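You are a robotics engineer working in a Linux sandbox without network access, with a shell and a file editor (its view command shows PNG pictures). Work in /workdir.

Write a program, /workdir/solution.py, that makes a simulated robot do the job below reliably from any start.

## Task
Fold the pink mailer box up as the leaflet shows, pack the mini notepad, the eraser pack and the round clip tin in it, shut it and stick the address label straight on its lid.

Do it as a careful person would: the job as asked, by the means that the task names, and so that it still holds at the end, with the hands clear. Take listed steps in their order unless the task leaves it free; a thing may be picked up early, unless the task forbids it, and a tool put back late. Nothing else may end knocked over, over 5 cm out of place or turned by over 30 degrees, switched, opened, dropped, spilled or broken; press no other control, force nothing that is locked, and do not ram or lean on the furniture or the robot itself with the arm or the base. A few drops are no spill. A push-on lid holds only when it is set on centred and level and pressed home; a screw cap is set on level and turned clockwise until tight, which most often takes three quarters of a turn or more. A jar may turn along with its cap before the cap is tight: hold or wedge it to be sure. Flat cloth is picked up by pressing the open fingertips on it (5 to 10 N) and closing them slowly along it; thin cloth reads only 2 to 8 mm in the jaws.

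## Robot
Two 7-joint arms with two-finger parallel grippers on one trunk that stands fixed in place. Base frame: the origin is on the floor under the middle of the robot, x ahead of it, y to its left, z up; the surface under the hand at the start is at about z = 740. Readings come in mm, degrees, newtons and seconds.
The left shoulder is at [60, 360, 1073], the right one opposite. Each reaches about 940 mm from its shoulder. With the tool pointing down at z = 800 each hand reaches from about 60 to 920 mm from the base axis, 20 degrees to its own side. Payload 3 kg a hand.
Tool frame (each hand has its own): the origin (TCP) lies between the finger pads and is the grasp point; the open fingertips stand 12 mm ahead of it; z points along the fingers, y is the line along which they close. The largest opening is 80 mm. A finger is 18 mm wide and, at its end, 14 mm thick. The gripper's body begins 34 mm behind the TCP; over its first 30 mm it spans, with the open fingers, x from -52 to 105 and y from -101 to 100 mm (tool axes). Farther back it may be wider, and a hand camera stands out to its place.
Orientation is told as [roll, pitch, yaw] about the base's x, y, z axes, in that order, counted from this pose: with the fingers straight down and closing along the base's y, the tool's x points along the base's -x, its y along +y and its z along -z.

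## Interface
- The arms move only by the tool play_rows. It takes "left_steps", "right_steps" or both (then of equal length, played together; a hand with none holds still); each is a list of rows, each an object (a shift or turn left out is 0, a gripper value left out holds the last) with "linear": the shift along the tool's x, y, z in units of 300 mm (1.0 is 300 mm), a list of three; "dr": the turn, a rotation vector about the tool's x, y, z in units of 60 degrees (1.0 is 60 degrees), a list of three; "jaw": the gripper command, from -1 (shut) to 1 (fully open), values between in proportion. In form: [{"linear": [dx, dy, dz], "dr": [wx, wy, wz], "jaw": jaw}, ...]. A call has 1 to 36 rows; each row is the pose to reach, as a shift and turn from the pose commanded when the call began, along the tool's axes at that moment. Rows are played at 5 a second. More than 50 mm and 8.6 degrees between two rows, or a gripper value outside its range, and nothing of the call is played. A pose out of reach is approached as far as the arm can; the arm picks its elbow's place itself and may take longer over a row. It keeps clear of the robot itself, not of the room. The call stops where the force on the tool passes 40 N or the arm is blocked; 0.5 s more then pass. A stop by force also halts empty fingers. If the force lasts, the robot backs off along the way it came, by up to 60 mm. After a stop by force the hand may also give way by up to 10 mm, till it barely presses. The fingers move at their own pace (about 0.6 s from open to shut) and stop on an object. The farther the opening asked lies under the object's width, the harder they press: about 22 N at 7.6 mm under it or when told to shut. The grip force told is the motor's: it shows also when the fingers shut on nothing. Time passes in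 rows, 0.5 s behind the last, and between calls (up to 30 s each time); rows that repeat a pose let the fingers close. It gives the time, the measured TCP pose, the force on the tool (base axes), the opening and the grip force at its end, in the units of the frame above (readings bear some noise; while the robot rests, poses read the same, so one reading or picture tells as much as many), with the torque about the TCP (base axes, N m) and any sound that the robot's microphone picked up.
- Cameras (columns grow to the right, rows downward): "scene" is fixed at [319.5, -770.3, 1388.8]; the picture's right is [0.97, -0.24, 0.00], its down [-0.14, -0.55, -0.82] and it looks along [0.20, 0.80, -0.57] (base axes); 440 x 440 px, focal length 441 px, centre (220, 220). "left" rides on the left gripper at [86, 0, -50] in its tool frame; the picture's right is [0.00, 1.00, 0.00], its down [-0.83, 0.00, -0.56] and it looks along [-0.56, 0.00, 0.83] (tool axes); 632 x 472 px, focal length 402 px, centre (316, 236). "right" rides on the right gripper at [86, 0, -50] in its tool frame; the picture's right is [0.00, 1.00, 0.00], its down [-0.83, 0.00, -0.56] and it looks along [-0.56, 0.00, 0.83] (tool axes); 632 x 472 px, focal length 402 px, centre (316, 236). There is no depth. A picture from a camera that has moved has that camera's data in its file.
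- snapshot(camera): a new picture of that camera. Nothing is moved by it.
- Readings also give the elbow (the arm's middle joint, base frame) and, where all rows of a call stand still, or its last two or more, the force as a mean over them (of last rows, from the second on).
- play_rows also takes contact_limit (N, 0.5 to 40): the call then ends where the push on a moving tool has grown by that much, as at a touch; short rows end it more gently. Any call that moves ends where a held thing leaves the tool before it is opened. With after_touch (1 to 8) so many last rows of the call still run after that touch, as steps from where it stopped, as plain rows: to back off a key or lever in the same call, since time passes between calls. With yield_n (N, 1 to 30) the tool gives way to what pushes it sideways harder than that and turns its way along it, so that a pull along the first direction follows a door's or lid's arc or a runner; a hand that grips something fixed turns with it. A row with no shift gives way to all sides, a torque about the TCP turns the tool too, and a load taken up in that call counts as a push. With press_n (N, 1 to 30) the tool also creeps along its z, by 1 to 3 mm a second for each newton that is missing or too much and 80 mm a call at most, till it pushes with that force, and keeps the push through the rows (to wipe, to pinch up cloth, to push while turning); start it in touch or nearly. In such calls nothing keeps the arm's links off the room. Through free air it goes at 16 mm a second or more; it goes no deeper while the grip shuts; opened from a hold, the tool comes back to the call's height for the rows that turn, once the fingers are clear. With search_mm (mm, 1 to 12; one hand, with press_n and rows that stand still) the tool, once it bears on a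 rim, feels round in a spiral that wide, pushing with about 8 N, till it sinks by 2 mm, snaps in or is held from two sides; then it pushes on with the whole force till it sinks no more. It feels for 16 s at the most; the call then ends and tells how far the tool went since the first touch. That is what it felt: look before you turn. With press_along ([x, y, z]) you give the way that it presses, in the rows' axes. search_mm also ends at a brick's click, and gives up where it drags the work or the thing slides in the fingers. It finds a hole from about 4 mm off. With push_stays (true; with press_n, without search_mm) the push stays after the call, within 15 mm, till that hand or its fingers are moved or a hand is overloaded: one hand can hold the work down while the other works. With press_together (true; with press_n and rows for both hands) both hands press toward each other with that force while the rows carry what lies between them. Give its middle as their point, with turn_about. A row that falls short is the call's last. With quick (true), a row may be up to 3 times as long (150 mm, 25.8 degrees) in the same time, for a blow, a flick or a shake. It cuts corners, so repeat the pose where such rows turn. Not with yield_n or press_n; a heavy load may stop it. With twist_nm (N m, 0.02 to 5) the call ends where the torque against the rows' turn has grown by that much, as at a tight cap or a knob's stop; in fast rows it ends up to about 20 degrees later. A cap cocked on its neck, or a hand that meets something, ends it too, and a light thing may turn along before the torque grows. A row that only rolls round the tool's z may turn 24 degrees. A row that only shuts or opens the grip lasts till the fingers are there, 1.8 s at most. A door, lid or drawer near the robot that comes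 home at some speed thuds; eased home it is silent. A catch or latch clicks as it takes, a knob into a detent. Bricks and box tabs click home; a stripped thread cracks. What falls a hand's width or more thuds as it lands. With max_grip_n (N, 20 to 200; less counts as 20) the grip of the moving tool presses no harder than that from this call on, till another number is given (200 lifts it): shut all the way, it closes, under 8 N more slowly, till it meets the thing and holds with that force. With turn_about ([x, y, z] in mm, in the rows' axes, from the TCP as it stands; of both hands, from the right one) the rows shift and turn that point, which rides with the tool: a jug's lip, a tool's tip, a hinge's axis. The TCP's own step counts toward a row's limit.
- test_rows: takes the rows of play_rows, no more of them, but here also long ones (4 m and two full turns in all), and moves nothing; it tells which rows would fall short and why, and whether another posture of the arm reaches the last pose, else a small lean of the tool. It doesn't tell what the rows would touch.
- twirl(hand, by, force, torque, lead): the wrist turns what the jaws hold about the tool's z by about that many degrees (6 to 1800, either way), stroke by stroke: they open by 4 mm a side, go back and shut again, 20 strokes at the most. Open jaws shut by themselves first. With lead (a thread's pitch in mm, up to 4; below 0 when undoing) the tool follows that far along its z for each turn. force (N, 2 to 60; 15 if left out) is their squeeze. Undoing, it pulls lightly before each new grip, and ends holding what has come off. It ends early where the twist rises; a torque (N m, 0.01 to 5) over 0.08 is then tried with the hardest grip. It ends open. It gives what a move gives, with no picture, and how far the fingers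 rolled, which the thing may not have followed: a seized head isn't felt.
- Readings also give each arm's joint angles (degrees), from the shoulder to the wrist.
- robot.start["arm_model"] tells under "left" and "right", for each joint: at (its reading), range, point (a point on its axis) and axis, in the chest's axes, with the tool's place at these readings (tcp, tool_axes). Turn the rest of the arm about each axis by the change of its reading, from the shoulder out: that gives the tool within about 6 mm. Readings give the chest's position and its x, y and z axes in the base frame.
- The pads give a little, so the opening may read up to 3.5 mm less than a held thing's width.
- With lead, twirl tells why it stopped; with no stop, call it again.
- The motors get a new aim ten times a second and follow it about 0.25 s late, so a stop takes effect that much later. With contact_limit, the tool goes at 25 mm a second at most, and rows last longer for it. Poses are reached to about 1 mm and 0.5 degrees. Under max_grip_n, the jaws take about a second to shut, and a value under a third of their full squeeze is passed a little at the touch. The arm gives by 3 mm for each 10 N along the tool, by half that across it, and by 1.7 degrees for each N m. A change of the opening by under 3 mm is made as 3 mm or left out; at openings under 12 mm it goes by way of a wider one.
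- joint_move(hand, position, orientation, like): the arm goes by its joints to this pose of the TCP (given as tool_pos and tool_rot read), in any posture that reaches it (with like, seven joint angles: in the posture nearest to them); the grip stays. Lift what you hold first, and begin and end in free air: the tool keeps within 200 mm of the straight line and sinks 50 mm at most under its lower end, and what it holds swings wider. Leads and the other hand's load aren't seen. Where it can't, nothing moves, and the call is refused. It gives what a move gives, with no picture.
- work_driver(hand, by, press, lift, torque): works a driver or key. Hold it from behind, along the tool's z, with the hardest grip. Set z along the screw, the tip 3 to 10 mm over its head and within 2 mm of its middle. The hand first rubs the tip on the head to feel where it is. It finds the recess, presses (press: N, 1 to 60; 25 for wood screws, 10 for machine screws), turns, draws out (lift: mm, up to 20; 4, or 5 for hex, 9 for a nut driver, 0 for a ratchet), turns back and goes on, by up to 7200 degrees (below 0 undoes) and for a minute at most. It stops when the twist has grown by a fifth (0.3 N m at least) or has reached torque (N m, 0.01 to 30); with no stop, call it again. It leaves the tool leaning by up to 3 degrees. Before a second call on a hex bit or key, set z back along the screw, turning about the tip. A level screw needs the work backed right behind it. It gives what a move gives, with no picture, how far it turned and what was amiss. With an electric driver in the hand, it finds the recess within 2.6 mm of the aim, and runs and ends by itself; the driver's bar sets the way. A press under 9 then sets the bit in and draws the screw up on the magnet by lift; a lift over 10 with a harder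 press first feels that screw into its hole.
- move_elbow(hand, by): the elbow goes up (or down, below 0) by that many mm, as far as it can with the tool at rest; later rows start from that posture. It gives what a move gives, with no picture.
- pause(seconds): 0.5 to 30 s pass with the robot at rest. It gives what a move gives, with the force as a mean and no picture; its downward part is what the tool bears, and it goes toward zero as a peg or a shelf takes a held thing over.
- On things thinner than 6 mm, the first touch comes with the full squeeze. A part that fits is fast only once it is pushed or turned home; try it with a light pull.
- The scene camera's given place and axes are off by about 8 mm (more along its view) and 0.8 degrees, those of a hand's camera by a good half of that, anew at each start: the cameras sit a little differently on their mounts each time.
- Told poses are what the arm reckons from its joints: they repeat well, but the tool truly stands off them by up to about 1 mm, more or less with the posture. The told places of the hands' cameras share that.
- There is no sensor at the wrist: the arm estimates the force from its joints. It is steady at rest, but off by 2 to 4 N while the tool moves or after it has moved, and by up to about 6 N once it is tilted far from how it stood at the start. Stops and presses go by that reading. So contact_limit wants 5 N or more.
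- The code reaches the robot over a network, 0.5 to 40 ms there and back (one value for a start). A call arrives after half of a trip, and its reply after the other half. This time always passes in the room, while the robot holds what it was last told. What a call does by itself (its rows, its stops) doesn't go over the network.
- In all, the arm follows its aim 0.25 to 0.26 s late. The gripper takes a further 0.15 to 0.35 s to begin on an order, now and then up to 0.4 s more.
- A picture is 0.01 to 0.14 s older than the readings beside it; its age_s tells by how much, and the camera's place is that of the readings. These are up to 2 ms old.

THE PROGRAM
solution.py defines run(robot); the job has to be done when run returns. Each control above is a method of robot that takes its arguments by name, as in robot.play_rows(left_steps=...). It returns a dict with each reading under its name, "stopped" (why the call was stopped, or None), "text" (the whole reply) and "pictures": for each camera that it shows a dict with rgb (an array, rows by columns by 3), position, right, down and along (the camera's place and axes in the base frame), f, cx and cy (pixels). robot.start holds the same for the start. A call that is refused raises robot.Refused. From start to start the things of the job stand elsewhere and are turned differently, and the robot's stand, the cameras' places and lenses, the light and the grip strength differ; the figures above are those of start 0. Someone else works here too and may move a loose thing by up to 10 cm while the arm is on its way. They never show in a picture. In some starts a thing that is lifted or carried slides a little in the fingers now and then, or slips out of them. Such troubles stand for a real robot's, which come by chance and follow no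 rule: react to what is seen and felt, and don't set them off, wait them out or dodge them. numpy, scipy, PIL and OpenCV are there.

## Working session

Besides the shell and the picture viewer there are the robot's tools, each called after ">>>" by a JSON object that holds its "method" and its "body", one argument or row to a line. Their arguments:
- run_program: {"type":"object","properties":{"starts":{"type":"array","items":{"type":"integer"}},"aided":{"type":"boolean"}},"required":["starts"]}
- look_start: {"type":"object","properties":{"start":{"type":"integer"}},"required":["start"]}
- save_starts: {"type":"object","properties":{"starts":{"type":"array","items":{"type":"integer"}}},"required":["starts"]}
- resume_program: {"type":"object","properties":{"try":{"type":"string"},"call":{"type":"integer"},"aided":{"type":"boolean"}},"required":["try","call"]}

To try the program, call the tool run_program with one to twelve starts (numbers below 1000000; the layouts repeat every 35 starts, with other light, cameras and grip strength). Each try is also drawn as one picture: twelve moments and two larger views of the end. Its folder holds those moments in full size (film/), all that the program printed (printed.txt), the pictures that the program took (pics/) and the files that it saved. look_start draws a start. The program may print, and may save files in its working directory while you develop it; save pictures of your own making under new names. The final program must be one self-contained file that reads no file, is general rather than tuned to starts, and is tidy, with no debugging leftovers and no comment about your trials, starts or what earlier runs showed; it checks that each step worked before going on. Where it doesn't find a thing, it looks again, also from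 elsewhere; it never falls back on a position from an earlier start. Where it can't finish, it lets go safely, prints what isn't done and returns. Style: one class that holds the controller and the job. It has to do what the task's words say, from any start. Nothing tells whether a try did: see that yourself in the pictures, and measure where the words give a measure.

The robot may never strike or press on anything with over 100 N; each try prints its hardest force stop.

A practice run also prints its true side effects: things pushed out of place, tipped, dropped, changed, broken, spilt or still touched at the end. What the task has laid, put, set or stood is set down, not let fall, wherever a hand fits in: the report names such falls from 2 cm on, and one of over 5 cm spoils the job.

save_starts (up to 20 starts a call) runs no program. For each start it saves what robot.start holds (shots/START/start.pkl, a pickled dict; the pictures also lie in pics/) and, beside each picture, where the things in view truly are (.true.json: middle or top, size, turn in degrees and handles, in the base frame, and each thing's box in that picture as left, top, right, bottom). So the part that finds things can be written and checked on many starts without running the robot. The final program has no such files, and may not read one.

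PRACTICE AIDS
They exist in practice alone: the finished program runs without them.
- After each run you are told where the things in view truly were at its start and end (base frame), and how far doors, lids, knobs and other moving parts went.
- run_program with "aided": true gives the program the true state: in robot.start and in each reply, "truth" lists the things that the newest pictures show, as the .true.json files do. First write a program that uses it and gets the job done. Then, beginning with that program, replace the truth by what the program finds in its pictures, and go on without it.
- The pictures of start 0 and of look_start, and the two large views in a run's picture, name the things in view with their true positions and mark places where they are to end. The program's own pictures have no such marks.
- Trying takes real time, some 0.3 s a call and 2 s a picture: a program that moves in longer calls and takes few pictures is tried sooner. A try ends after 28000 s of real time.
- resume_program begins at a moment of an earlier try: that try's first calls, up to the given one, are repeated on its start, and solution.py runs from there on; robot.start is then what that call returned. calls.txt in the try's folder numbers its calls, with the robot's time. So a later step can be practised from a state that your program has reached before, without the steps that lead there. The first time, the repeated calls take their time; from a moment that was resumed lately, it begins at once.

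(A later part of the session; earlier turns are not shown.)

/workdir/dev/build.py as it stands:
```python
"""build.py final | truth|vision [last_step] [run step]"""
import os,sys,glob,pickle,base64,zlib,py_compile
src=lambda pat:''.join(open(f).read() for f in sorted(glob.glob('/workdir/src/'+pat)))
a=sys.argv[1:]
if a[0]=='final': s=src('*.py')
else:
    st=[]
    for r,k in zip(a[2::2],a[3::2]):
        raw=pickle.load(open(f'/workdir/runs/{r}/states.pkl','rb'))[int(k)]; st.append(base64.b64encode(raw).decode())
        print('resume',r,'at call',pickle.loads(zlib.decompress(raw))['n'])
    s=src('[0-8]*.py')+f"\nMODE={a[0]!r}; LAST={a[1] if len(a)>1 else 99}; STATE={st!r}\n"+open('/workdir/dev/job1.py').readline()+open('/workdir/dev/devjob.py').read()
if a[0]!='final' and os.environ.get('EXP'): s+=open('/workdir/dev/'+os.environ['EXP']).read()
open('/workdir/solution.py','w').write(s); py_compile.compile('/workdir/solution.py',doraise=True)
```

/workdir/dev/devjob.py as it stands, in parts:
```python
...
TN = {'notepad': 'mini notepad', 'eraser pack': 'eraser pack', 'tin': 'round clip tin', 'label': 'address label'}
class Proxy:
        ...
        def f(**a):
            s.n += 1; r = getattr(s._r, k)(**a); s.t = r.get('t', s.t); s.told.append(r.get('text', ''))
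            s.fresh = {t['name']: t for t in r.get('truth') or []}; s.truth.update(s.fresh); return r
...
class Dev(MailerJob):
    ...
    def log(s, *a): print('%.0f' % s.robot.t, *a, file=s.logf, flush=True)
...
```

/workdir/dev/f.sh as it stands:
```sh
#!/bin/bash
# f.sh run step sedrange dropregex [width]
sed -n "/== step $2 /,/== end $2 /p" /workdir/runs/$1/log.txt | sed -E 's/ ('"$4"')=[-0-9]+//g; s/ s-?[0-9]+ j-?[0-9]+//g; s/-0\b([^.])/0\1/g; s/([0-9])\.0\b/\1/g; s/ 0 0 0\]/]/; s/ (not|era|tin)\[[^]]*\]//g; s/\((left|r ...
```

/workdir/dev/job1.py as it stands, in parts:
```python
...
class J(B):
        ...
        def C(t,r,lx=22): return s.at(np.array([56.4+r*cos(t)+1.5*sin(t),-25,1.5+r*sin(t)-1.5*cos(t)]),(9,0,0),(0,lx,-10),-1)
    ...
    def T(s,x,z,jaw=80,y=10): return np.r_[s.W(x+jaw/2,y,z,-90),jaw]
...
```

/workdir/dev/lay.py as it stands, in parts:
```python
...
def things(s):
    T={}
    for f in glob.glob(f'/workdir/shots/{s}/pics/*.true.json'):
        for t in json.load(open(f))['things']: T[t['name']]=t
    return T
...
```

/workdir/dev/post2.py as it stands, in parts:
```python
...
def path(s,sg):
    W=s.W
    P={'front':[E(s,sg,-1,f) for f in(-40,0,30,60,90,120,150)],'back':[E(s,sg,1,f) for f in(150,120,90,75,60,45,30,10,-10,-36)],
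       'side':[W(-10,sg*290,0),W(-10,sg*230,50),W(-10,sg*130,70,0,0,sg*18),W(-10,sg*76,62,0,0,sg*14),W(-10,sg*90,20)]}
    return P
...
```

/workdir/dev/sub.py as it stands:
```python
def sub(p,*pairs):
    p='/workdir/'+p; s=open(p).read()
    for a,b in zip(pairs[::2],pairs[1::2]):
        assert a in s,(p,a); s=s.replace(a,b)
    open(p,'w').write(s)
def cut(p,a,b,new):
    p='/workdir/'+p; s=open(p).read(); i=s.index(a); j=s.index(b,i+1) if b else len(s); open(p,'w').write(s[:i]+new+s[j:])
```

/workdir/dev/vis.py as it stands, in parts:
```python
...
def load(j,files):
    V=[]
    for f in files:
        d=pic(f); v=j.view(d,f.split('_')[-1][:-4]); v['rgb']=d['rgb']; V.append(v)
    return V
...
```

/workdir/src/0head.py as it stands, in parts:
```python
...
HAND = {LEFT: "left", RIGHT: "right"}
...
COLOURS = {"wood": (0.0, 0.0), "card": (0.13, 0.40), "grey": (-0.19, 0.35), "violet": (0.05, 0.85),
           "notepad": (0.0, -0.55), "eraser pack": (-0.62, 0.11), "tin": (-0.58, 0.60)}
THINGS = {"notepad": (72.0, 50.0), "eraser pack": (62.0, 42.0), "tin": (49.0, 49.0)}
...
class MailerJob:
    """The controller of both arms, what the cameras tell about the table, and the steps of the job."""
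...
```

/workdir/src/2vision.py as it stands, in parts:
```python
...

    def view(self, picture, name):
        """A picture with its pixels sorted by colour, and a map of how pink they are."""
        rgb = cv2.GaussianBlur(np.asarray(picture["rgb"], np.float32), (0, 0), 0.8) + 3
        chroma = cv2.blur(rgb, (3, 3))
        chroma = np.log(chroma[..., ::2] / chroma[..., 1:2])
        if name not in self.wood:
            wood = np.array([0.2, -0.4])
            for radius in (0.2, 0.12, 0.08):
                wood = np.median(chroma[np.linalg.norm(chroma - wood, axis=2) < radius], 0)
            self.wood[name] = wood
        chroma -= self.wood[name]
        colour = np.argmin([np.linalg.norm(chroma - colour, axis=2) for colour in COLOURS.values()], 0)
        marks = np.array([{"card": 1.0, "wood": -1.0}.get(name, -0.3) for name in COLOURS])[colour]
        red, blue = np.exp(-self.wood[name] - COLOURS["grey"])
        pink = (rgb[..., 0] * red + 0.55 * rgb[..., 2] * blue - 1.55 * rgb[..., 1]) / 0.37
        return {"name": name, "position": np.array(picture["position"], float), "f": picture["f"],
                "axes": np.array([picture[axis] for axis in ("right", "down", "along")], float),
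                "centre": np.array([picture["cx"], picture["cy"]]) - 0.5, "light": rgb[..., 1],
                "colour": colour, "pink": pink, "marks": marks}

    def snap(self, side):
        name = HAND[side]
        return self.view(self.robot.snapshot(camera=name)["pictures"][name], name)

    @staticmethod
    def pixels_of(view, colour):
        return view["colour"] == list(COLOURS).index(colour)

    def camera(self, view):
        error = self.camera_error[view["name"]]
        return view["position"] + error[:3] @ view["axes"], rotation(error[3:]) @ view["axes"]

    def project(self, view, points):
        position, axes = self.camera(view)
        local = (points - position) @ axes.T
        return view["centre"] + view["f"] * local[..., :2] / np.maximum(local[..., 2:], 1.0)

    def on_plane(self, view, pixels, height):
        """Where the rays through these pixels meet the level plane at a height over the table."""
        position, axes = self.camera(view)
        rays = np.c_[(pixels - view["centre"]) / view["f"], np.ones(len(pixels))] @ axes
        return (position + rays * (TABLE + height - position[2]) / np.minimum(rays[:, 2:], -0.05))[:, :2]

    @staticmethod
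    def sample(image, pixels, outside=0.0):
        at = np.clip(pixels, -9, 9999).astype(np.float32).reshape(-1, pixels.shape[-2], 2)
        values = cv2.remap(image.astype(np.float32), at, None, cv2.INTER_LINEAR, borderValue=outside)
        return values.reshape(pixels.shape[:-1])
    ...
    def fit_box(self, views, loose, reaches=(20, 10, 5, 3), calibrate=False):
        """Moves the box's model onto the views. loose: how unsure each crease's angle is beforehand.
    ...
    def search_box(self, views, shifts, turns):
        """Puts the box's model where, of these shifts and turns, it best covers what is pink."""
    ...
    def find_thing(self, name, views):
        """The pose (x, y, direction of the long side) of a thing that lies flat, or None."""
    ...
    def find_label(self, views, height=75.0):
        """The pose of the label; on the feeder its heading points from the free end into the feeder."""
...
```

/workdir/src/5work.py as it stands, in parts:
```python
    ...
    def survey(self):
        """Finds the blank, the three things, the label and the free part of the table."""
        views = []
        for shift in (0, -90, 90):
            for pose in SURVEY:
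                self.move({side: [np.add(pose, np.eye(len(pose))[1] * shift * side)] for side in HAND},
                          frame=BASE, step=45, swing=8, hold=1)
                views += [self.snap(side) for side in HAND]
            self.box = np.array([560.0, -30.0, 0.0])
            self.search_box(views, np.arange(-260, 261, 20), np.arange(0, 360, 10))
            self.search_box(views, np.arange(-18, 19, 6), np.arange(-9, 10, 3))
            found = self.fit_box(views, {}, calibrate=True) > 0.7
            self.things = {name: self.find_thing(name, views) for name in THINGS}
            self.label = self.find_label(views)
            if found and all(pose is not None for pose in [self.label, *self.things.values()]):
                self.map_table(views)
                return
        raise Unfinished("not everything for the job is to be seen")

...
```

View /tmp/a.png

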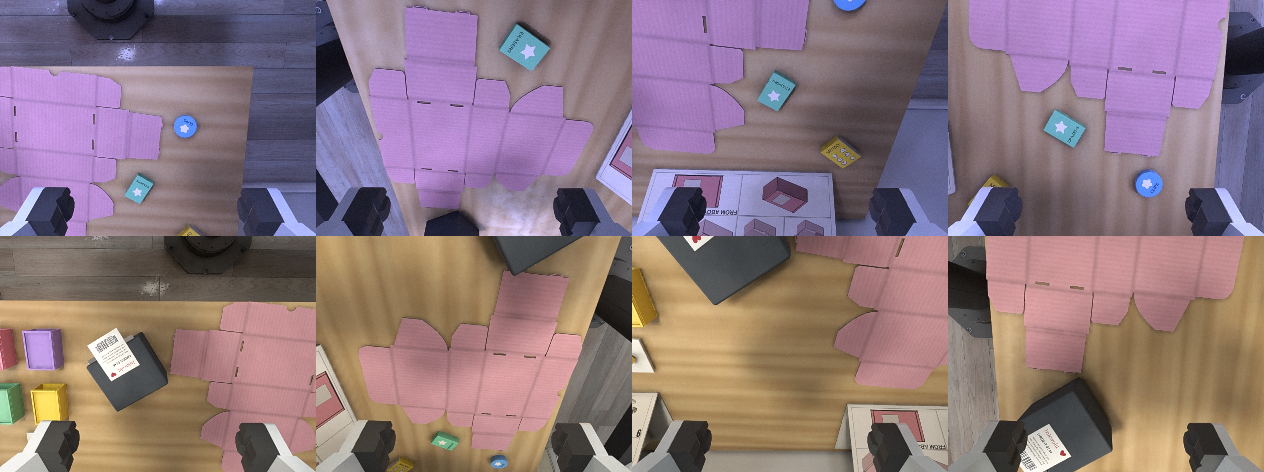

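```bash
cd /workdir && python - <<'E'
import sys; sys.path.insert(0,'dev')
from sub import *
sub('src/2vision.py',
'''    def view(self, picture, name):
        """A picture with its pixels sorted by colour, and a map of how pink they are."""
        rgb = cv2.GaussianBlur(np.asarray(picture["rgb"], np.float32), (0, 0), 0.8) + 3
        chroma = cv2.blur(rgb, (3, 3))
        chroma = np.log(chroma[..., ::2] / chroma[..., 1:2])
        if name not in self.wood:
            wood = np.array([0.2, -0.4])
            for radius in (0.2, 0.12, 0.08):
                wood = np.median(chroma[np.linalg.norm(chroma - wood, axis=2) < radius], 0)
            self.wood[name] = wood
        chroma -= self.wood[name]
''','''    @staticmethod
    def colours(picture):
        """A picture's smoothed pixels, and their colours as in COLOURS but with the camera's cast."""
        rgb = cv2.GaussianBlur(np.asarray(picture["rgb"], np.float32), (0, 0), 0.8) + 3
        blurred = cv2.blur(rgb, (3, 3))
        return rgb, np.log(blurred[..., ::2] / blurred[..., 1:2])

    def learn_cast(self, name, pictures):
        """Finds how a camera shows the table's wood: as a frequent colour that has the card's frequent beside it."""
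        chroma = np.concatenate([self.colours(picture)[1][::3, ::3].reshape(-1, 2) for picture in pictures])
        bins = np.arange(-1.6, 1.6, 0.02)
        counts = ndimage.gaussian_filter(np.histogram2d(*chroma.T, bins=(bins, bins))[0], 3)
        pairs = counts * ndimage.shift(counts, np.divide(COLOURS["card"], -0.02), order=1)
        wood = bins[list(np.unravel_index(pairs.argmax(), pairs.shape))] + 0.01
        for radius in (0.12, 0.08):
            wood = np.median(chroma[np.linalg.norm(chroma - wood, axis=1) < radius], 0)
        self.wood[name] = wood

    def view(self, picture, name):
        """A picture with its pixels sorted by colour, and a map of how pink they are."""
        rgb, chroma = self.colours(picture)
        chroma -= self.wood[name]
''',
'''    def snap(self, side):
        name = HAND[side]
        return self.view(self.robot.snapshot(camera=name)["pictures"][name], name)
''','''    def picture(self, name):
        return self.robot.snapshot(camera=name)["pictures"][name]

    def snap(self, side):
        return self.view(self.picture(HAND[side]), HAND[side])
''')
sub('src/5work.py',
'''        views = []
        for shift in (0, -90, 90):
''','''        pictures = {name: [] for name in HAND.values()}
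        for shift in (0, -90, 90):
''',
'''                views += [self.snap(side) for side in HAND]
            self.box = np.array([560.0''','''                for name in pictures:
                    pictures[name].append(self.picture(name))
            for name in pictures:
                self.learn_cast(name, pictures[name])
            views = [self.view(picture, name) for name in pictures for picture in pictures[name]]
            self.box = np.array([560.0''')
E
python dev/build.py vision; head -8 dev/vis.py | cut -c1-200
cat > dev/sv.py <<'E'
"""sv.py RUN...: redo the survey's finding on runs' pictures"""
from vis import *
import sys,json,glob
from PIL import Image
def pics(run,count=5):
    P={}
    for h in('left','right'):
        P[h]=[dict(json.load(open(f[:-4]+'.json')),rgb=np.array(Image.open(f).convert('RGB'))) for f in sorted(glob.glob(f'{run}/pics/*_{h}.png'),key=lambda f:int(f.split('/')[-1].split('_')[0]))[1:1+count]]
    return P
def survey(run):
    j=MailerJob(FakeRobot); P=pics(run)
    for h in P: j.learn_cast(h,P[h])
    V=[j.view(p,h) for h in P for p in P[h]]
    j.box = np.array([560.0, -30.0, 0.0]); j.search_box(V, np.arange(-260, 261, 20), np.arange(0, 360, 10)); j.search_box(V, np.arange(-18, 19, 6), np.arange(-9, 10, 3))
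    q=j.fit_box(V, {}, calibrate=True); j.things={n:j.find_thing(n,V) for n in THINGS}; j.label=j.find_label(V)
    return j,V,q
if __name__=='__main__':
  for run in sys.argv[1:]:
    j,V,q=survey(run)
    print(run[5:],'%.2f'%q, j.box.round(), *[None if t is None else t[:2].round() for t in [*j.things.values(),j.label]], *['%.2f,%.2f'%tuple(w) for w in j.wood.values()],flush=True)
E
python dev/sv.py runs/097_start58 runs/097_start42
```

```text
import sys,glob,json,re,cv2,numpy as np,pickle
sys.path.insert(0,'/workdir/dev'); np.set_printoptions(precision=1,suppress=True,linewidth=200)
from lay import things
src=''.join(open(f).read() for f in sorted(glob.glob('/workdir/src/[0-8]*.py')))
exec(compile(src,'src','exec'),globals())
class FakeRobot:
    start=pickle.load(open('/workdir/shots/0/start.pkl','rb'))
def pic(p):
097_start58 0.93 [529.  17.  -6.] [818. 336.] [673. 203.] [523. 306.] [ 496. -333.] 0.14,0.04 0.19,-0.35
097_start42 0.95 [524.  -3.  -3.] [582. 307.] [679. 272.] [832. 224.] [ 670. -230.] 0.18,-0.34 0.16,-0.34
```

```bash
cd /workdir && time python dev/sv.py runs/096_* runs/097_* runs/088_* 2>&1 | awk '{print $1,$2,($0 ~ /None/ ? "NONE":""),$(NF-1),$NF}' | sed 's/start//' | tr '\n' ';'; ls shots | wc -l; ls shots/0 shots/0/pics; head -c 700 shots/0/pics/000_left.true.json
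```

```text
096_36 0.93  0.15,-0.33 0.20,-0.33;096_41 0.95 NONE 0.22,-0.32 0.18,-0.31;096_42 0.95  0.18,-0.34 0.16,-0.34;096_43 0.97  0.15,-0.31 0.19,-0.38;096_45 0.91  0.20,-0.37 0.18,-0.35;096_46 0.96  0.15,-0.33 0.20,-0.35;096_49 0.94  0.22,-0.42 0.21,-0.41;096_50 0.95  0.20,-0.30 0.19,-0.29;096_51 0.98  0.23,-0.38 0.24,-0.39;096_59 0.94  0.22,-0.38 0.20,-0.35;097_42 0.95  0.18,-0.34 0.16,-0.34;097_43 0.97  0.15,-0.31 0.19,-0.38;097_52 0.95  0.20,-0.35 0.26,-0.41;097_54 0.92  0.20,-0.38 0.21,-0.37;097_56 0.95  0.19,-0.33 0.24,-0.36;097_57 0.95  0.22,-0.38 0.20,-0.40;097_58 0.93  0.14,0.04 0.19,-0.35;097_61 0.97  0.21,-0.39 0.22,-0.38;097_62 0.98  0.17,-0.32 0.18,-0.34;097_63 0.91  0.25,-0.37 0.22,-0.37;088_13 0.95  0.19,-0.38 0.30,-0.47;088_14 0.90  0.22,-0.35 0.19,-0.35;088_2 0.94  0.24,-0.35 0.21,-0.34;088_24 0.93  0.25,-0.38 0.21,-0.36;088_29 0.90  0.22,-0.37 0.21,-0.36;088_32 0.97  0.14,-0.32 0.14,-0.32;088_4 0.93  0.23,-0.37 0.20,-0.37;088_9 0.93  0.18,-0.36 0.18,-0.37;35
shots/0:
pics
start.pkl

shots/0/pics:
000_left.json
000_left.png
000_left.true.json
000_right.json
000_right.png
000_right.true.json
000_scene.json
000_scene.png
000_scene.true.json
{"time_s": 0.0, "things": [{"name": "pink mailer box", "centre": [461.0, -8.0, 741.0], "size": [186.0, 113.0, 3.0], "yaw": -100.0, "tilt": 0, "foot_top_z": [740.0, 743.0]}, {"name": "mini notepad", "centre": [459.0, 330.0, 748.0], "size": [50.0, 72.0, 16.0], "yaw": -101.0, "tilt": 0, "foot_top_z": [740.0, 756.0]}, {"name": "pink mailer box inside", "top": [464.0, -9.0, 743.0], "size": [142.0, 86.0], "yaw": -100.0}, {"name": "eraser pack", "centre": [623.0, 186.0, 748.0], "size": [42.0, 62.0, 16.0], "yaw": -102.0, "tilt": 0, "foot_top_z": [740.0, 756.0], "box": [136, 75, 188, 153]}, {"name": "round clip tin", "centre":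 [407.0, 236.0, 748.0], "size": [49.0, 49.0, 16.0], "yaw": 23.0, "tilt": 0,
real	5m7.625s
user	5m5.580s
sys	0m16.501s
```

>>> {"method": "save_starts", "body": {
  "starts": [1001,1002,1003,1004,1005,1006,1007,1008,1009,1010,1011,1012,1013,1014,1015,1016,1017,1018,1019,1020]
}}

```text
shots/1001: start.pkl, pics/000_scene.true.json, pics/000_right.true.json, pics/000_left.true.json
shots/1002: start.pkl, pics/000_scene.true.json, pics/000_right.true.json, pics/000_left.true.json
shots/1003: start.pkl, pics/000_scene.true.json, pics/000_right.true.json, pics/000_left.true.json
shots/1004: start.pkl, pics/000_scene.true.json, pics/000_right.true.json, pics/000_left.true.json
shots/1005: start.pkl, pics/000_scene.true.json, pics/000_right.true.json, pics/000_left.true.json
shots/1006: start.pkl, pics/000_scene.true.json, pics/000_right.true.json, pics/000_left.true.json
shots/1007: start.pkl, pics/000_scene.true.json, pics/000_right.true.json, pics/000_left.true.json
shots/1008: start.pkl, pics/000_scene.true.json, pics/000_right.true.json, pics/000_left.true.json
shots/1009: start.pkl, pics/000_scene.true.json, pics/000_right.true.json, pics/000_left.true.json
shots/1010: start.pkl, pics/000_scene.true.json, pics/000_right.true.json, pics/000_left.true.json
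shots/1011: start.pkl, pics/000_scene.true.json, pics/000_right.true.json, pics/000_left.true.json
shots/1012: start.pkl, pics/000_scene.true.json, pics/000_right.true.json, pics/000_left.true.json
shots/1013: start.pkl, pics/000_scene.true.json, pics/000_right.true.json, pics/000_left.true.json
shots/1014: start.pkl, pics/000_scene.true.json, pics/000_right.true.json, pics/000_left.true.json
shots/1015: start.pkl, pics/000_scene.true.json, pics/000_right.true.json, pics/000_left.true.json
shots/1016: start.pkl, pics/000_scene.true.json, pics/000_right.true.json, pics/000_left.true.json
shots/1017: start.pkl, pics/000_scene.true.json, pics/000_right.true.json, pics/000_left.true.json
shots/1018: start.pkl, pics/000_scene.true.json, pics/000_right.true.json, pics/000_left.true.json
shots/1019: start.pkl, pics/000_scene.true.json, pics/000_right.true.json, pics/000_left.true.json
shots/1020: start.pkl, pics/000_scene.true.json, pics/000_right.true.json, pics/000_left.true.json
```

>>> {"method": "save_starts", "body": {
  "starts": [1021,1022,1023,1024,1025,1026,1027,1028,1029,1030,1031,1032,1033,1034,1035,1036,1037,1038,1039,1040]
}}

```text
shots/1021: start.pkl, pics/000_scene.true.json, pics/000_right.true.json, pics/000_left.true.json
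shots/1022: start.pkl, pics/000_scene.true.json, pics/000_right.true.json, pics/000_left.true.json
shots/1023: start.pkl, pics/000_scene.true.json, pics/000_right.true.json, pics/000_left.true.json
shots/1024: start.pkl, pics/000_scene.true.json, pics/000_right.true.json, pics/000_left.true.json
shots/1025: start.pkl, pics/000_scene.true.json, pics/000_right.true.json, pics/000_left.true.json
shots/1026: start.pkl, pics/000_scene.true.json, pics/000_right.true.json, pics/000_left.true.json
shots/1027: start.pkl, pics/000_scene.true.json, pics/000_right.true.json, pics/000_left.true.json
shots/1028: start.pkl, pics/000_scene.true.json, pics/000_right.true.json, pics/000_left.true.json
shots/1029: start.pkl, pics/000_scene.true.json, pics/000_right.true.json, pics/000_left.true.json
shots/1030: start.pkl, pics/000_scene.true.json, pics/000_right.true.json, pics/000_left.true.json
shots/1031: start.pkl, pics/000_scene.true.json, pics/000_right.true.json, pics/000_left.true.json
shots/1032: start.pkl, pics/000_scene.true.json, pics/000_right.true.json, pics/000_left.true.json
shots/1033: start.pkl, pics/000_scene.true.json, pics/000_right.true.json, pics/000_left.true.json
shots/1034: start.pkl, pics/000_scene.true.json, pics/000_right.true.json, pics/000_left.true.json
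shots/1035: start.pkl, pics/000_scene.true.json, pics/000_right.true.json, pics/000_left.true.json
shots/1036: start.pkl, pics/000_scene.true.json, pics/000_right.true.json, pics/000_left.true.json
shots/1037: start.pkl, pics/000_scene.true.json, pics/000_right.true.json, pics/000_left.true.json
shots/1038: start.pkl, pics/000_scene.true.json, pics/000_right.true.json, pics/000_left.true.json
shots/1039: start.pkl, pics/000_scene.true.json, pics/000_right.true.json, pics/000_left.true.json
shots/1040: start.pkl, pics/000_scene.true.json, pics/000_right.true.json, pics/000_left.true.json
```

```bash
cd /workdir && cat > dev/cast.py <<'E'
from sv import *
j=MailerJob(FakeRobot); o=[]; C={n:[] for n in THINGS}; TN={'notepad':'mini notepad','eraser pack':'eraser pack','tin':'round clip tin'}
for d in sorted(glob.glob('shots/*/pics')):
    for h in('left','right'):
        p=dict(json.load(open(f'{d}/000_{h}.json')),rgb=np.array(Image.open(f'{d}/000_{h}.png').convert('RGB'))); j.learn_cast(h,[p]); o.append((*j.wood[h],d.split('/')[1]+h[0],p['rgb'].mean()))
        v=j.view(p,h); T={t['name']:t for t in json.load(open(f'{d}/000_{h}.true.json'))['things']}
        for n in THINGS:
            t=T.get(TN[n])
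            if t and 'box' in t and min(t['box'])>3 and t['box'][2]<628 and t['box'][3]<340:
                f=j.find_thing(n,[v]); C[n].append(d.split('/')[1]+h[0] if f is None or np.linalg.norm(f[:2]-t['centre'][:2])>12 else '')
W=np.array([x[:2] for x in o]); m=np.median(W,0); print(m.round(2).tolist(), len(o))
print([(x[2],'%.2f,%.2f'%x[:2]) for x in o if np.linalg.norm(x[:2]-m)>.13]); print(np.percentile([x[3] for x in o],[0,10,50,90,100]))
for n in C: print(n,len(C[n]),[c for c in C[n] if c])
P=pics('runs/097_start58',15)
for p in [dict(json.load(open('runs/097_start58/pics/000_left.json')),rgb=np.array(Image.open('runs/097_start58/pics/000_left.png').convert('RGB')))]+P['left'][::2]: j.learn_cast('left',[p]); print('%.2f,%.2f'%tuple(j.wood['left']),end=' ')
E
python dev/cast.py; echo; python dev/sv.py runs/096_start41
```

```text
[0.20999999344348907, -0.3700000047683716] 150
[('13r', '0.31,-0.48')]
[ 83.4  99.8 118.3 135.3 153.4]
notepad 25 []
eraser pack 63 []
tin 41 ['1037l']
0.14,0.04 0.14,0.04 0.15,0.04 0.14,0.04 0.13,0.04 0.14,0.04 0.14,0.04 0.15,0.04 0.14,0.05 
096_start41 0.95 [ 519. -132.  -13.] [472. 184.] [688.  28.] [655. 178.] None 0.22,-0.32 0.18,-0.31
```

```bash
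cd /workdir && grep -o '"round clip tin[^}]*' shots/1037/pics/000_left.true.json | grep -o 'box.*'; dev/f.sh 097_start56 6 '/fold_ear\|hold_\|fit\|recover/p' 'l|lbe|lfe' 150 | head -6; echo; dev/f.sh 097_start61 6 '/fold_ear\|hold_\|true\|recover/p' 'l|lbe|lfe' 150 | tail -15
```

```text
box": [159, 274, 207, 316]
hold_for:1220 l[-13.3 100 130 0.3 0 -0.4] F[-1 -1 -1] w75.8 g0 f=88 b=80 box[527 101 5]
hold_for:1221 l[-13.7 100 13.4 0 0 -0.3] F[-1 -1 -1] w75.8 g0 f=88 b=80 rfe=-18 box[527 101 5]
hold_for:1221 l[-13.2 101 4 0 0 -0.3] F[0 -2 1] w75.8 g0 f=88 b=80 rfe=-18 box[527 101 5]
hold_for:1221 l[-12.9 100 3.1] F[-5 4 24] w75.5 g0 f=88 b=80 rfe=-18 box[527 101 5]
fold_ear:1251 r[-95 162 26 0.3 -17.8 3] F[0 -1 2] w79.9 g0 f=88 rfe=-18 box[527 101 5]
fold_ear:1255 r[-7.7 141 21 -0.5 -4.2 12.6] F[1 -2 1] w79.5 g0 f=89 rbe=-19 rfe=87 box[531 110 6] row 20  force on the tool passed its limit at 40 N (

hold_for:1220 l[-12.9 100 129 0 0.4 0] F[1 1 2] w75.9 g0 f=88 b=83 box[542 29 -7]
hold_for:1221 l[-13.1 100 12.9 0 0.4 0] F[-1 0 1] w75.9 g0 f=88 b=83 box[542 29 -7]
hold_for:1221 l[-13 99 4 0 0.4 0] F[-1 -1 2] w75.9 g0 f=88 b=83 box[542 29 -7]
hold_for:1221 l[-12.9 99 2.8] F[-7 4 26] w75.9 g0 f=88 b=83 box[542 29 -7]
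fold_ear:1251 r[-94 163 26 0 -18.1 3.3] F[0 -1 1] w79.6 g0 f=88 rfe=-18 box[542 29 -7]
fold_ear:1255 r[-11.9 122 23 0 0.9 12.1] F[2 -2 0] w79.6 g0 rbe=-18 rfe=125 box[546 30 -6]
fold_ear:1256 r[-36 109 23 0 10.1 10.5] F[1 -3 -2] w79.6 g0 rbe=-18 rfe=155 box[546 30 -6]
fold_ear:1257 r[-32 204 99 0 -11.2 11.8] F[1 -1 0] w79.6 g0 f=73 b=82 rfe=88 box[546 30 -6]
0.87 [547 30 -6.3] f=73 rfe=25 | true f=73 b=82 rfe=88 box[546 30 -6] | err [0.9 0 -0.3]
fold_ear:1251 r[-95 162 27 0 -18 3.2] F[0 -1 0] w79.6 g0 f=73 rfe=88 box[546 30 -6]
fold_ear:1255 r[-12.2 122 23 0 1 12.2] F[2 -3 1] w79.6 g0 rbe=-18 rfe=118 box[546 30 -6]
fold_ear:1256 r[-37 108 24 0 10.7 10.5] F[3 -2 1] w79.9 g0 rbe=-18 rfe=150 box[546 30 -6]
fold_ear:1257 r[-32 204 100 0 -11 11.8] F[0 -2 0] w79.6 g0 f=72 b=82 rfe=88 box[546 30 -6]
0.89 [547 30 -6.3] f=73 rfe=88 | true f=72 b=82 rfe=88 box[546 30 -6] | err [0.9 0.4 -0.3]
```

```bash
cd /workdir && python dev/build.py vision && mkdir -p bak && python dev/build.py final && cp solution.py bak/final_098.py && python dev/build.py vision
```

```text
(no output)
```

>>> {"method": "run_program", "body": {
  "starts": [58,65,66,68,69,70,95,75],
  "aided": true
}}

```text
start 58: the program ran to its end; ended at 650 s after 328 calls; force stops 1, the hardest at 40 N; side effects: none; picture: runs/100_start58/film.png
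truly, at the start (base frame, mm): pink mailer box middle [529.0, 17.0, 741.0], turned -96.0 degrees; mini notepad middle [818.0, 337.0, 748.0], turned 138.0 degrees; pink mailer box inside top [533.0, 17.0, 743.0], turned -96.0 degrees; eraser pack middle [674.0, 204.0, 748.0], turned -122.0 degrees; round clip tin middle [522.0, 308.0, 748.0], turned -121.0 degrees; address label middle [496.0, -333.0, 815.0], turned -59.0 degrees; pink mailer box left inner wall middle [550.0, 219.0, 741.0], turned to 0.0 degrees (shut 90.0, open 0.0); pink mailer box right back ear middle [606.0, -106.0, 741.0], turned to 0.0 degrees (shut 90.0, open 0.0); pink mailer box right outer wall middle [516.0, -110.0, 741.0], turned to -0.0 degrees (shut 90.0, open 0.0); pink mailer box left front ear middle [452.0, 141.0, 741.0], turned to -0.0 degrees (shut 90.0, open 0.0); pink mailer box right wall top middle [512.0, -148.0, 741.0], turned to 0.0 degrees (shut 90.0, open 0.0); pink mailer box left wall top middle [546.0, 182.0, 741.0], turned to 0.0 degrees (shut 90.0, open 0.0); pink mailer box right inner wall middle [508.0, -185.0, 741.0], turned to 0.0 degrees (shut 90.0, open 0.0); pink mailer box left outer wall middle [542.0, 145.0, 741.0], turned to -0.0 degrees (shut 90.0, open 0.0); label feeder middle [533.0, -311.0, 777.0], turned -59.0 degrees; pink mailer box right lid wing middle [697.0, -108.0, 741.0], turned to 0.0 degrees (shut 90.0, open 0.0)
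truly, at the end (base frame, mm): pink mailer box middle [458.0, -171.0, 741.0], turned -119.0 degrees; mini notepad middle [818.0, 337.0, 748.0], turned 138.0 degrees; pink mailer box inside top [462.0, -173.0, 743.0], turned -119.0 degrees; eraser pack middle [771.0, 409.0, 748.0], turned -122.0 degrees; round clip tin middle [680.0, -102.0, 748.0], turned -121.0 degrees; address label middle [496.0, -333.0, 815.0], turned -59.0 degrees; pink mailer box tuck flap middle [507.0, -199.0, 951.0], turned to 0.7 degrees (shut 90.0, open 0.0); pink mailer box right lid wing middle [454.0, -293.0, 865.0], turned to 0.1 degrees (shut 90.0, open 0.0); pink mailer box lid middle [507.0, -199.0, 865.0], turned to -0.1 degrees (shut 90.0, open 0.0); label feeder middle [533.0, -311.0, 777.0], turned -59.0 degrees; pink mailer box right wall top middle [414.0, -250.0, 811.0], turned to 86.6 degrees (shut 90.0, open 0.0); pink mailer box left lid wing middle [560.0, -105.0, 865.0], turned to 1.5 degrees (shut 90.0, open 0.0); pink mailer box back wall middle [507.0, -199.0, 776.0], turned to 90.1 degrees (shut 90.0, open 0.0); pink mailer box right inner wall middle [416.0, -247.0, 777.0], turned to 92.8 degrees (shut 90.0, open 0.0); pink mailer box right outer wall middle [412.0, -253.0, 776.0], turned to 89.6 degrees (shut 90.0, open 0.0); purple drawer frame middle [495.0, -490.0, 763.0], turned -90.0 degrees
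truly, parts that move: pink mailer box left inner wall turns from 90 (shut) to 0 (open) degrees: 0 at the start, -0.2 to 0.7 on the way, -0.1 at the end; pink mailer box right back ear turns from 90 (shut) to 0 (open) degrees: 0 at the start, -44.9 to 154.1 on the way, 89.5 at the end; pink mailer box right outer wall turns from 90 (shut) to 0 (open) degrees: -0 at the start, -0 to 90.4 on the way, 89.6 at the end; pink mailer box left front ear turns from 90 (shut) to 0 (open) degrees: -0 at the start, -43.7 to -0 on the way, -21.2 at the end; pink mailer box right wall top turns from 90 (shut) to 0 (open) degrees: 0 at the start, 0 to 88.5 on the way, 86.6 at the end; pink mailer box left wall top turns from 90 (shut) to 0 (open) degrees: 0 at the start, -0.6 to 0.6 on the way, 0.2 at the end; pink mailer box right inner wall turns from 90 (shut) to 0 (open) degrees: 0 at the start, 0 to 140.9 on the way, 92.8 at the end; pink mailer box left outer wall turns from 90 (shut) to 0 (open) degrees: -0 at the start, -0.5 to 1.4 on the way, 0 at the end
17 survey [529 17.0 -6.0] [0 392 -90 -448] [496 -333 31]
  ! crease_front_wall 1218 row 20 (right hand): the force on the tool passed its limit at 40 N (the readings are from after the stop)
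  ! set_aside 1070 the left forearm leant on something, up to 6 N
  ! set_aside 1073 left hand out of reach, approached as far as the arm can: row 2 (row 2: the arm would meet the other arm; short by 10.0 mm and 0.0 degrees)
fold the left front ear: a pose is out of reach
  ! back_off 1610 left hand out of reach, approached as far as the arm can: row 1 (row 1: the arm would meet the other arm; short by 35.0 mm and 0.0 degrees)
  step 9 fold the left front ear tries 0
Not done: the box is not to be seen in the shape that it should have
end t=650 step 9

start 65: the program ran to its end; ended at 941 s after 487 calls; force stops 0; side effects: none; picture: runs/100_start65/film.png
truly, at the start (base frame, mm): pink mailer box middle [548.0, -22.0, 741.0], turned -83.0 degrees; mini notepad middle [552.0, 288.0, 748.0], turned -109.0 degrees; pink mailer box inside top [552.0, -21.0, 743.0], turned -83.0 degrees; eraser pack middle [716.0, 242.0, 748.0], turned -175.0 degrees; round clip tin middle [653.0, 349.0, 748.0], turned 105.0 degrees; address label middle [665.0, -225.0, 815.0], turned -99.0 degrees; label feeder middle [708.0, -232.0, 777.0], turned -99.0 degrees; pink mailer box right inner wall middle [572.0, -224.0, 741.0], turned to 0.0 degrees (shut 90.0, open 0.0); pink mailer box right wall top middle [568.0, -187.0, 741.0], turned to 0.0 degrees (shut 90.0, open 0.0); pink mailer box right back ear middle [651.0, -126.0, 741.0], turned to 0.0 degrees (shut 90.0, open 0.0); pink mailer box right outer wall middle [563.0, -149.0, 741.0], turned to -0.0 degrees (shut 90.0, open 0.0); pink mailer box right lid wing middle [740.0, -108.0, 741.0], turned to 0.0 degrees (shut 90.0, open 0.0); pink mailer box right front ear middle [473.0, -147.0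, 741.0], turned to -0.0 degrees (shut 90.0, open 0.0); pink mailer box back wall middle [639.0, -11.0, 741.0], turned to -0.0 degrees (shut 90.0, open 0.0); pink mailer box lid middle [728.0, -1.0, 741.0], turned to -0.0 degrees (shut 90.0, open 0.0); pink mailer box front wall middle [458.0, -32.0, 741.0], turned to 0.0 degrees (shut 90.0, open 0.0)
truly, at the end (base frame, mm): pink mailer box middle [535.0, 83.0, 741.0], turned -84.0 degrees; mini notepad middle [534.0, 114.0, 751.0], turned -84.0 degrees; pink mailer box inside top [539.0, 84.0, 743.0], turned -84.0 degrees; eraser pack middle [716.0, 242.0, 748.0], turned -175.0 degrees; round clip tin middle [770.0, 140.0, 748.0], turned 105.0 degrees; address label middle [665.0, -225.0, 815.0], turned -99.0 degrees; pink mailer box left lid wing middle [579.0, 196.0, 865.0], turned to -0.4 degrees (shut 90.0, open 0.0); pink mailer box tuck flap middle [588.0, 89.0, 951.0], turned to 1.2 degrees (shut 90.0, open 0.0); pink mailer box left wall top middle [526.0, 173.0, 811.0], turned to 88.8 degrees (shut 90.0, open 0.0); label feeder middle [708.0, -232.0, 777.0], turned -99.0 degrees; pink mailer box left outer wall middle [525.0, 176.0, 776.0], turned to 89.6 degrees (shut 90.0, open 0.0); pink mailer box left inner wall middle [526.0, 169.0, 777.0], turned to 90.6 degrees (shut 90.0, open 0.0); pink mailer box lid middle [590.0, 89.0, 865.0], turned to 0.5 degrees (shut 90.0, open 0.0); purple drawer frame middle [495.0, -540.0, 763.0], turned -90.0 degrees; yellow drawer frame middle [620.0, -540.0, 763.0], turned -90.0 degrees; pink mailer box right lid wing middle [601.0, -18.0, 865.0], turned to 0.0 degrees (shut 90.0, open 0.0)
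truly, parts that move: pink mailer box right inner wall turns from 90 (shut) to 0 (open) degrees: 0 at the start, 0 to 139.9 on the way, 91.2 at the end; pink mailer box right wall top turns from 90 (shut) to 0 (open) degrees: 0 at the start, 0 to 89.5 on the way, 88.2 at the end; pink mailer box right back ear turns from 90 (shut) to 0 (open) degrees: 0 at the start, -44.6 to 154.4 on the way, 89.5 at the end; pink mailer box right outer wall turns from 90 (shut) to 0 (open) degrees: -0 at the start, -0.1 to 90.4 on the way, 89.6 at the end; pink mailer box right lid wing turns from 90 (shut) to 0 (open) degrees: 0 at the start, 0 to 0.1 on the way, 0 at the end; pink mailer box right front ear turns from 90 (shut) to 0 (open) degrees: -0 at the start, -41.2 to 160.8 on the way, 90.1 at the end; pink mailer box back wall turns from 90 (shut) to 0 (open) degrees: -0 at the start, -0 to 153.7 on the way, 90.5 at the end; pink mailer box lid turns from 90 (shut) to 0 (open) degrees: -0 at the start, -0.7 to 11.6 on the way, 0.5 at the end
17 survey [548 -22 6.4] [0 392 -90 -403] [664 -226 171]
  ! press_ridge_home 1375 row 3 (right hand): the held thing left the tool
  ! pick_up 1023 the left forearm leant on something, up to 28 N
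  ! pick_up 1023 row 5 (left hand): the arm was blocked (forearm on something outside)
pack the eraser pack: stopped in row 5 (left hand): the arm was blocked (forearm on something outside); the commanded pose is now the measured one
  ! pick_up 1023 the left forearm leant on something, up to 24 N
  ! pick_up 1023 row 5 (left hand): the arm was blocked (forearm on something outside)
pack the eraser pack: stopped in row 5 (left hand): the arm was blocked (forearm on something outside); the commanded pose is now the measured one
  ! pick_up 1023 the left forearm leant on something, up to 32 N
  ! pick_up 1023 row 5 (left hand): the arm was blocked (forearm on something outside)
pack the eraser pack: stopped in row 5 (left hand): the arm was blocked (forearm on something outside); the commanded pose is now the measured one
  ! pick_up 1023 the left forearm leant on something, up to 24 N
  ! pick_up 1023 row 5 (left hand): the arm was blocked (forearm on something outside)
pack the eraser pack: stopped in row 5 (left hand): the arm was blocked (forearm on something outside); the commanded pose is now the measured one
  ! pick_up 1023 the left forearm leant on something, up to 22 N
  ! pick_up 1023 row 5 (left hand): the arm was blocked (forearm on something outside)
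pack the eraser pack: stopped in row 5 (left hand): the arm was blocked (forearm on something outside); the commanded pose is now the measured one
  step 14 pack the eraser pack tries 5
Not done: pack the eraser pack
end t=941 step 14

start 66: the program ran to its end; ended at 1054 s after 557 calls; force stops 5, the hardest at 51 N; side effects: none; picture: runs/100_start66/film.png
truly, at the start (base frame, mm): pink mailer box middle [558.0, -160.0, 741.0], turned -98.0 degrees; mini notepad middle [495.0, 79.0, 748.0], turned -114.0 degrees; pink mailer box inside top [562.0, -160.0, 743.0], turned -98.0 degrees; eraser pack middle [585.0, 172.0, 748.0], turned 176.0 degrees; round clip tin middle [714.0, 140.0, 748.0], turned 112.0 degrees; address label middle [557.0, -497.0, 815.0], turned -76.0 degrees; pink mailer box right wall top middle [535.0, -324.0, 741.0], turned to 0.0 degrees (shut 90.0, open 0.0); pink mailer box right outer wall middle [540.0, -287.0, 741.0], turned to -0.0 degrees (shut 90.0, open 0.0); pink mailer box right back ear middle [631.0, -286.0, 741.0], turned to 0.0 degrees (shut 90.0, open 0.0); pink mailer box right inner wall middle [529.0, -361.0, 741.0], turned to 0.0 degrees (shut 90.0, open 0.0); label feeder middle [599.0, -487.0, 777.0], turned -76.0 degrees; pink mailer box right lid wing middle [721.0, -292.0, 741.0], turned to 0.0 degrees (shut 90.0, open 0.0); pink mailer box right front ear middle [453.0, -261.0, 741.0], turned to -0.0 degrees (shut 90.0, open 0.0); pink mailer box back wall middle [648.0, -173.0, 741.0], turned to -0.0 degrees (shut 90.0, open 0.0); pink mailer box lid middle [737.0, -185.0, 741.0], turned to -0.0 degrees (shut 90.0, open 0.0); pink mailer box left inner wall middle [587.0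, 41.0, 741.0], turned to 0.0 degrees (shut 90.0, open 0.0)
truly, at the end (base frame, mm): pink mailer box middle [545.0, -96.0, 741.0], turned -88.0 degrees; mini notepad middle [543.0, -64.0, 751.0], turned -87.0 degrees; pink mailer box inside top [549.0, -96.0, 743.0], turned -88.0 degrees; eraser pack middle [570.0, -120.0, 751.0], turned -178.0 degrees; round clip tin middle [518.0, 49.0, 748.0], turned 117.0 degrees; address label middle [557.0, -497.0, 815.0], turned -76.0 degrees; pink mailer box right lid wing middle [603.0, -202.0, 865.0], turned to 0.0 degrees (shut 90.0, open 0.0); label feeder middle [599.0, -487.0, 777.0], turned -76.0 degrees; pink mailer box right wall top middle [547.0, -186.0, 811.0], turned to 89.1 degrees (shut 90.0, open 0.0); pink mailer box tuck flap middle [598.0, -94.0, 951.0], turned to 0.9 degrees (shut 90.0, open 0.0); pink mailer box right outer wall middle [548.0, -189.0, 776.0], turned to 89.6 degrees (shut 90.0, open 0.0); pink mailer box right inner wall middle [547.0, -182.0, 777.0], turned to 90.3 degrees (shut 90.0, open 0.0); pink mailer box right back ear middle [578.0, -185.0, 774.0], turned to 89.5 degrees (shut 90.0, open 0.0); pink mailer box lid middle [600.0, -94.0, 865.0], turned to 0.3 degrees (shut 90.0, open 0.0); pink mailer box left lid wing middle [597.0, 13.0, 865.0], turned to -1.1 degrees (shut 90.0, open 0.0); pink mailer box back wall middle [601.0, -94.0, 776.0], turned to 90.5 degrees (shut 90.0, open 0.0)
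truly, parts that move: pink mailer box right wall top turns from 90 (shut) to 0 (open) degrees: 0 at the start, -0.1 to 90.1 on the way, 89.1 at the end; pink mailer box right outer wall turns from 90 (shut) to 0 (open) degrees: -0 at the start, -0 to 90.4 on the way, 89.6 at the end; pink mailer box right back ear turns from 90 (shut) to 0 (open) degrees: 0 at the start, -42.2 to 152.4 on the way, 89.5 at the end; pink mailer box right inner wall turns from 90 (shut) to 0 (open) degrees: 0 at the start, -0.1 to 140.7 on the way, 90.3 at the end; pink mailer box right lid wing turns from 90 (shut) to 0 (open) degrees: 0 at the start, 0 to 0 on the way, 0 at the end; pink mailer box right front ear turns from 90 (shut) to 0 (open) degrees: -0 at the start, -41.6 to 155.1 on the way, 89.5 at the end; pink mailer box back wall turns from 90 (shut) to 0 (open) degrees: -0 at the start, -0 to 152.8 on the way, 90.5 at the end; pink mailer box lid turns from 90 (shut) to 0 (open) degrees: -0 at the start, -0.9 to 12.9 on the way, 0.3 at the end
498 14.2]
  ! measure 1569 the left wrist leant on something, up to 19 N
  ! measure 1569 row 9 (left hand): the arm was blocked (hand on something outside)
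raise the lid: stopped in row 9 (left hand): the arm was blocked (hand on something outside); the commanded pose is now the measured one
  ! back_off 1610 left hand out of reach, approached as far as the arm can: row 1 (row 1: the arm would meet the other arm; short by 39.0 mm and 0.0 degrees)
  ! measure 1569 the left wrist leant on something, up to 17 N
  ! measure 1569 row 8 (left hand): the force on the tool passed its limit at 40 N (the readings are from after the stop)
raise the lid: stopped in row 8 (left hand): the force on the tool passed its limit at 40 N (the readings are from after the stop); the commanded pose is now the measured one
  ! back_off 1610 left hand out of reach, approached as far as the arm can: row 1 (row 1: the arm would meet the other arm; short by 39.0 mm and 0.0 degrees)
  ! back_off 1609 the left wrist leant on something, up to 7 N
  step 3 raise the lid tries 2
  ! pack 1086 row 7 (left hand): the held thing left the tool
pack the tin: stopped in row 7 (left hand): the held thing left the tool; the commanded pose is now the measured one
  ! pick_up 1023 row 8 (left hand): the force on the tool passed its limit at 42 N (the readings are from after the stop)
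pack the tin: stopped in row 8 (left hand): the force on the tool passed its limit at 42 N (the readings are from after the stop); the commanded pose is now the measured one
  ! pick_up 1023 row 4 (left hand): the force on the tool passed its limit at 40 N (the readings are from after the stop)
pack the tin: stopped in row 4 (left hand): the force on the tool passed its limit at 40 N (the readings are from after the stop); the commanded pose is now the measured one
  ! pick_up 1028 row 2 (left hand): the force on the tool passed its limit at 51 N (the readings are from after the stop)
pack the tin: stopped in row 2 (left hand): the force on the tool passed its limit at 51 N (the readings are from after the stop); the commanded pose is now the measured one
  ! pick_up 1023 row 4 (left hand): the force on the tool passed its limit at 40 N (the readings are from after the stop)
pack the tin: stopped in row 4 (left hand): the force on the tool passed its limit at 40 N (the readings are from after the stop); the commanded pose is now the measured one
  step 15 pack the tin tries 5
Not done: pack the tin
end t=1054 step 15

start 68: the program ran to its end; ended at 1026 s after 482 calls; force stops 0; side effects: none; picture: runs/100_start68/film.png
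truly, at the start (base frame, mm): pink mailer box middle [563.0, 59.0, 741.0], turned -108.0 degrees; mini notepad middle [533.0, 319.0, 748.0], turned 60.0 degrees; pink mailer box inside top [567.0, 58.0, 743.0], turned -108.0 degrees; eraser pack middle [797.0, 307.0, 748.0], turned 86.0 degrees; round clip tin middle [761.0, 204.0, 748.0], turned -128.0 degrees; address label middle [587.0, -400.0, 815.0], turned -64.0 degrees; pink mailer box left front ear middle [512.0, 196.0, 741.0], turned to -0.0 degrees (shut 90.0, open 0.0); pink mailer box left wall top middle [613.0, 217.0, 741.0], turned to 0.0 degrees (shut 90.0, open 0.0); pink mailer box left inner wall middle [625.0, 252.0, 741.0], turned to 0.0 degrees (shut 90.0, open 0.0); pink mailer box left outer wall middle [602.0, 181.0, 741.0], turned to -0.0 degrees (shut 90.0, open 0.0); pink mailer box front wall middle [477.0, 86.0, 741.0], turned to 0.0 degrees (shut 90.0, open 0.0); pink mailer box right back ear middle [614.0, -78.0, 741.0], turned to 0.0 degrees (shut 90.0, open 0.0); pink mailer box right wall top middle [513.0, -99.0, 741.0], turned to 0.0 degrees (shut 90.0, open 0.0); pink mailer box right outer wall middle [524.0, -63.0, 741.0], turned to -0.0 degrees (shut 90.0, open 0.0); pink mailer box right inner wall middle [502.0, -135.0, 741.0], turned to 0.0 degrees (shut 90.0, open 0.0); pink mailer box right lid wing middle [702.0, -98.0, 741.0], turned to 0.0 degrees (shut 90.0, open 0.0)
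truly, at the end (base frame, mm): address label middle [521.0, -39.0, 810.0], turned -101.0 degrees; pink mailer box left wall top middle [545.0, 71.0, 810.0], turned to 92.7 degrees (shut 90.0, open 0.0); pink mailer box right wall top middle [509.0, -106.0, 811.0], turned to 87.2 degrees (shut 90.0, open 0.0); pink mailer box left lid wing middle [544.0, 59.0, 783.0], turned to 98.9 degrees (shut 90.0, open 0.0); pink mailer box left outer wall middle [546.0, 74.0, 776.0], turned to 89.6 degrees (shut 90.0, open 0.0); pink mailer box right outer wall middle [508.0, -109.0, 776.0], turned to 89.6 degrees (shut 90.0, open 0.0); pink mailer box right lid wing middle [513.0, -93.0, 783.0], turned to 102.9 degrees (shut 90.0, open 0.0); pink mailer box left inner wall middle [544.0, 67.0, 776.0], turned to 86.7 degrees (shut 90.0, open 0.0); pink mailer box right inner wall middle [510.0, -102.0, 777.0], turned to 92.2 degrees (shut 90.0, open 0.0); pink mailer box lid middle [527.0, -18.0, 808.0], turned to 91.5 degrees (shut 90.0, open 0.0); pink mailer box front wall middle [471.0, -6.0, 776.0], turned to 89.4 degrees (shut 90.0, open 0.0); pink mailer box tuck flap middle [474.0, -7.0, 775.0], turned to 88.1 degrees (shut 90.0, open 0.0); pink mailer box back wall middle [582.0, -29.0, 776.0], turned to 90.9 degrees (shut 90.0, open 0.0); label feeder middle [625.0, -381.0, 777.0], turned -64.0 degrees; purple drawer frame middle [545.0, -540.0, 763.0], turned -90.0 degrees
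truly, parts that move: pink mailer box left front ear turns from 90 (shut) to 0 (open) degrees: -0 at the start, -43.2 to 151.5 on the way, 89.5 at the end; pink mailer box left wall top turns from 90 (shut) to 0 (open) degrees: 0 at the start, -0.5 to 94.9 on the way, 92.7 at the end; pink mailer box left inner wall turns from 90 (shut) to 0 (open) degrees: 0 at the start, -0.2 to 140.5 on the way, 86.7 at the end; pink mailer box left outer wall turns from 90 (shut) to 0 (open) degrees: -0 at the start, -0.6 to 90.5 on the way, 89.6 at the end; pink mailer box front wall turns from 90 (shut) to 0 (open) degrees: 0 at the start, 0 to 152.4 on the way, 89.4 at the end; pink mailer box right back ear turns from 90 (shut) to 0 (open) degrees: 0 at the start, -44 to 152.4 on the way, 89.5 at the end; pink mailer box right wall top turns from 90 (shut) to 0 (open) degrees: 0 at the start, 0 to 89 on the way, 87.2 at the end; pink mailer box right outer wall turns from 90 (shut) to 0 (open) degrees: -0 at the start, -0 to 90.4 on the way, 89.6 at the end
16 survey [562 58 -17.6] [0 443 -90 -397] [586 -400 26]
  ! fold_lid_flaps 1423 row 6 (right hand): the held thing left the tool
end t=1026 step 18

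start 69: the program ran to its end; ended at 1112 s after 522 calls; force stops 0; side effects: none; picture: runs/100_start69/film.png
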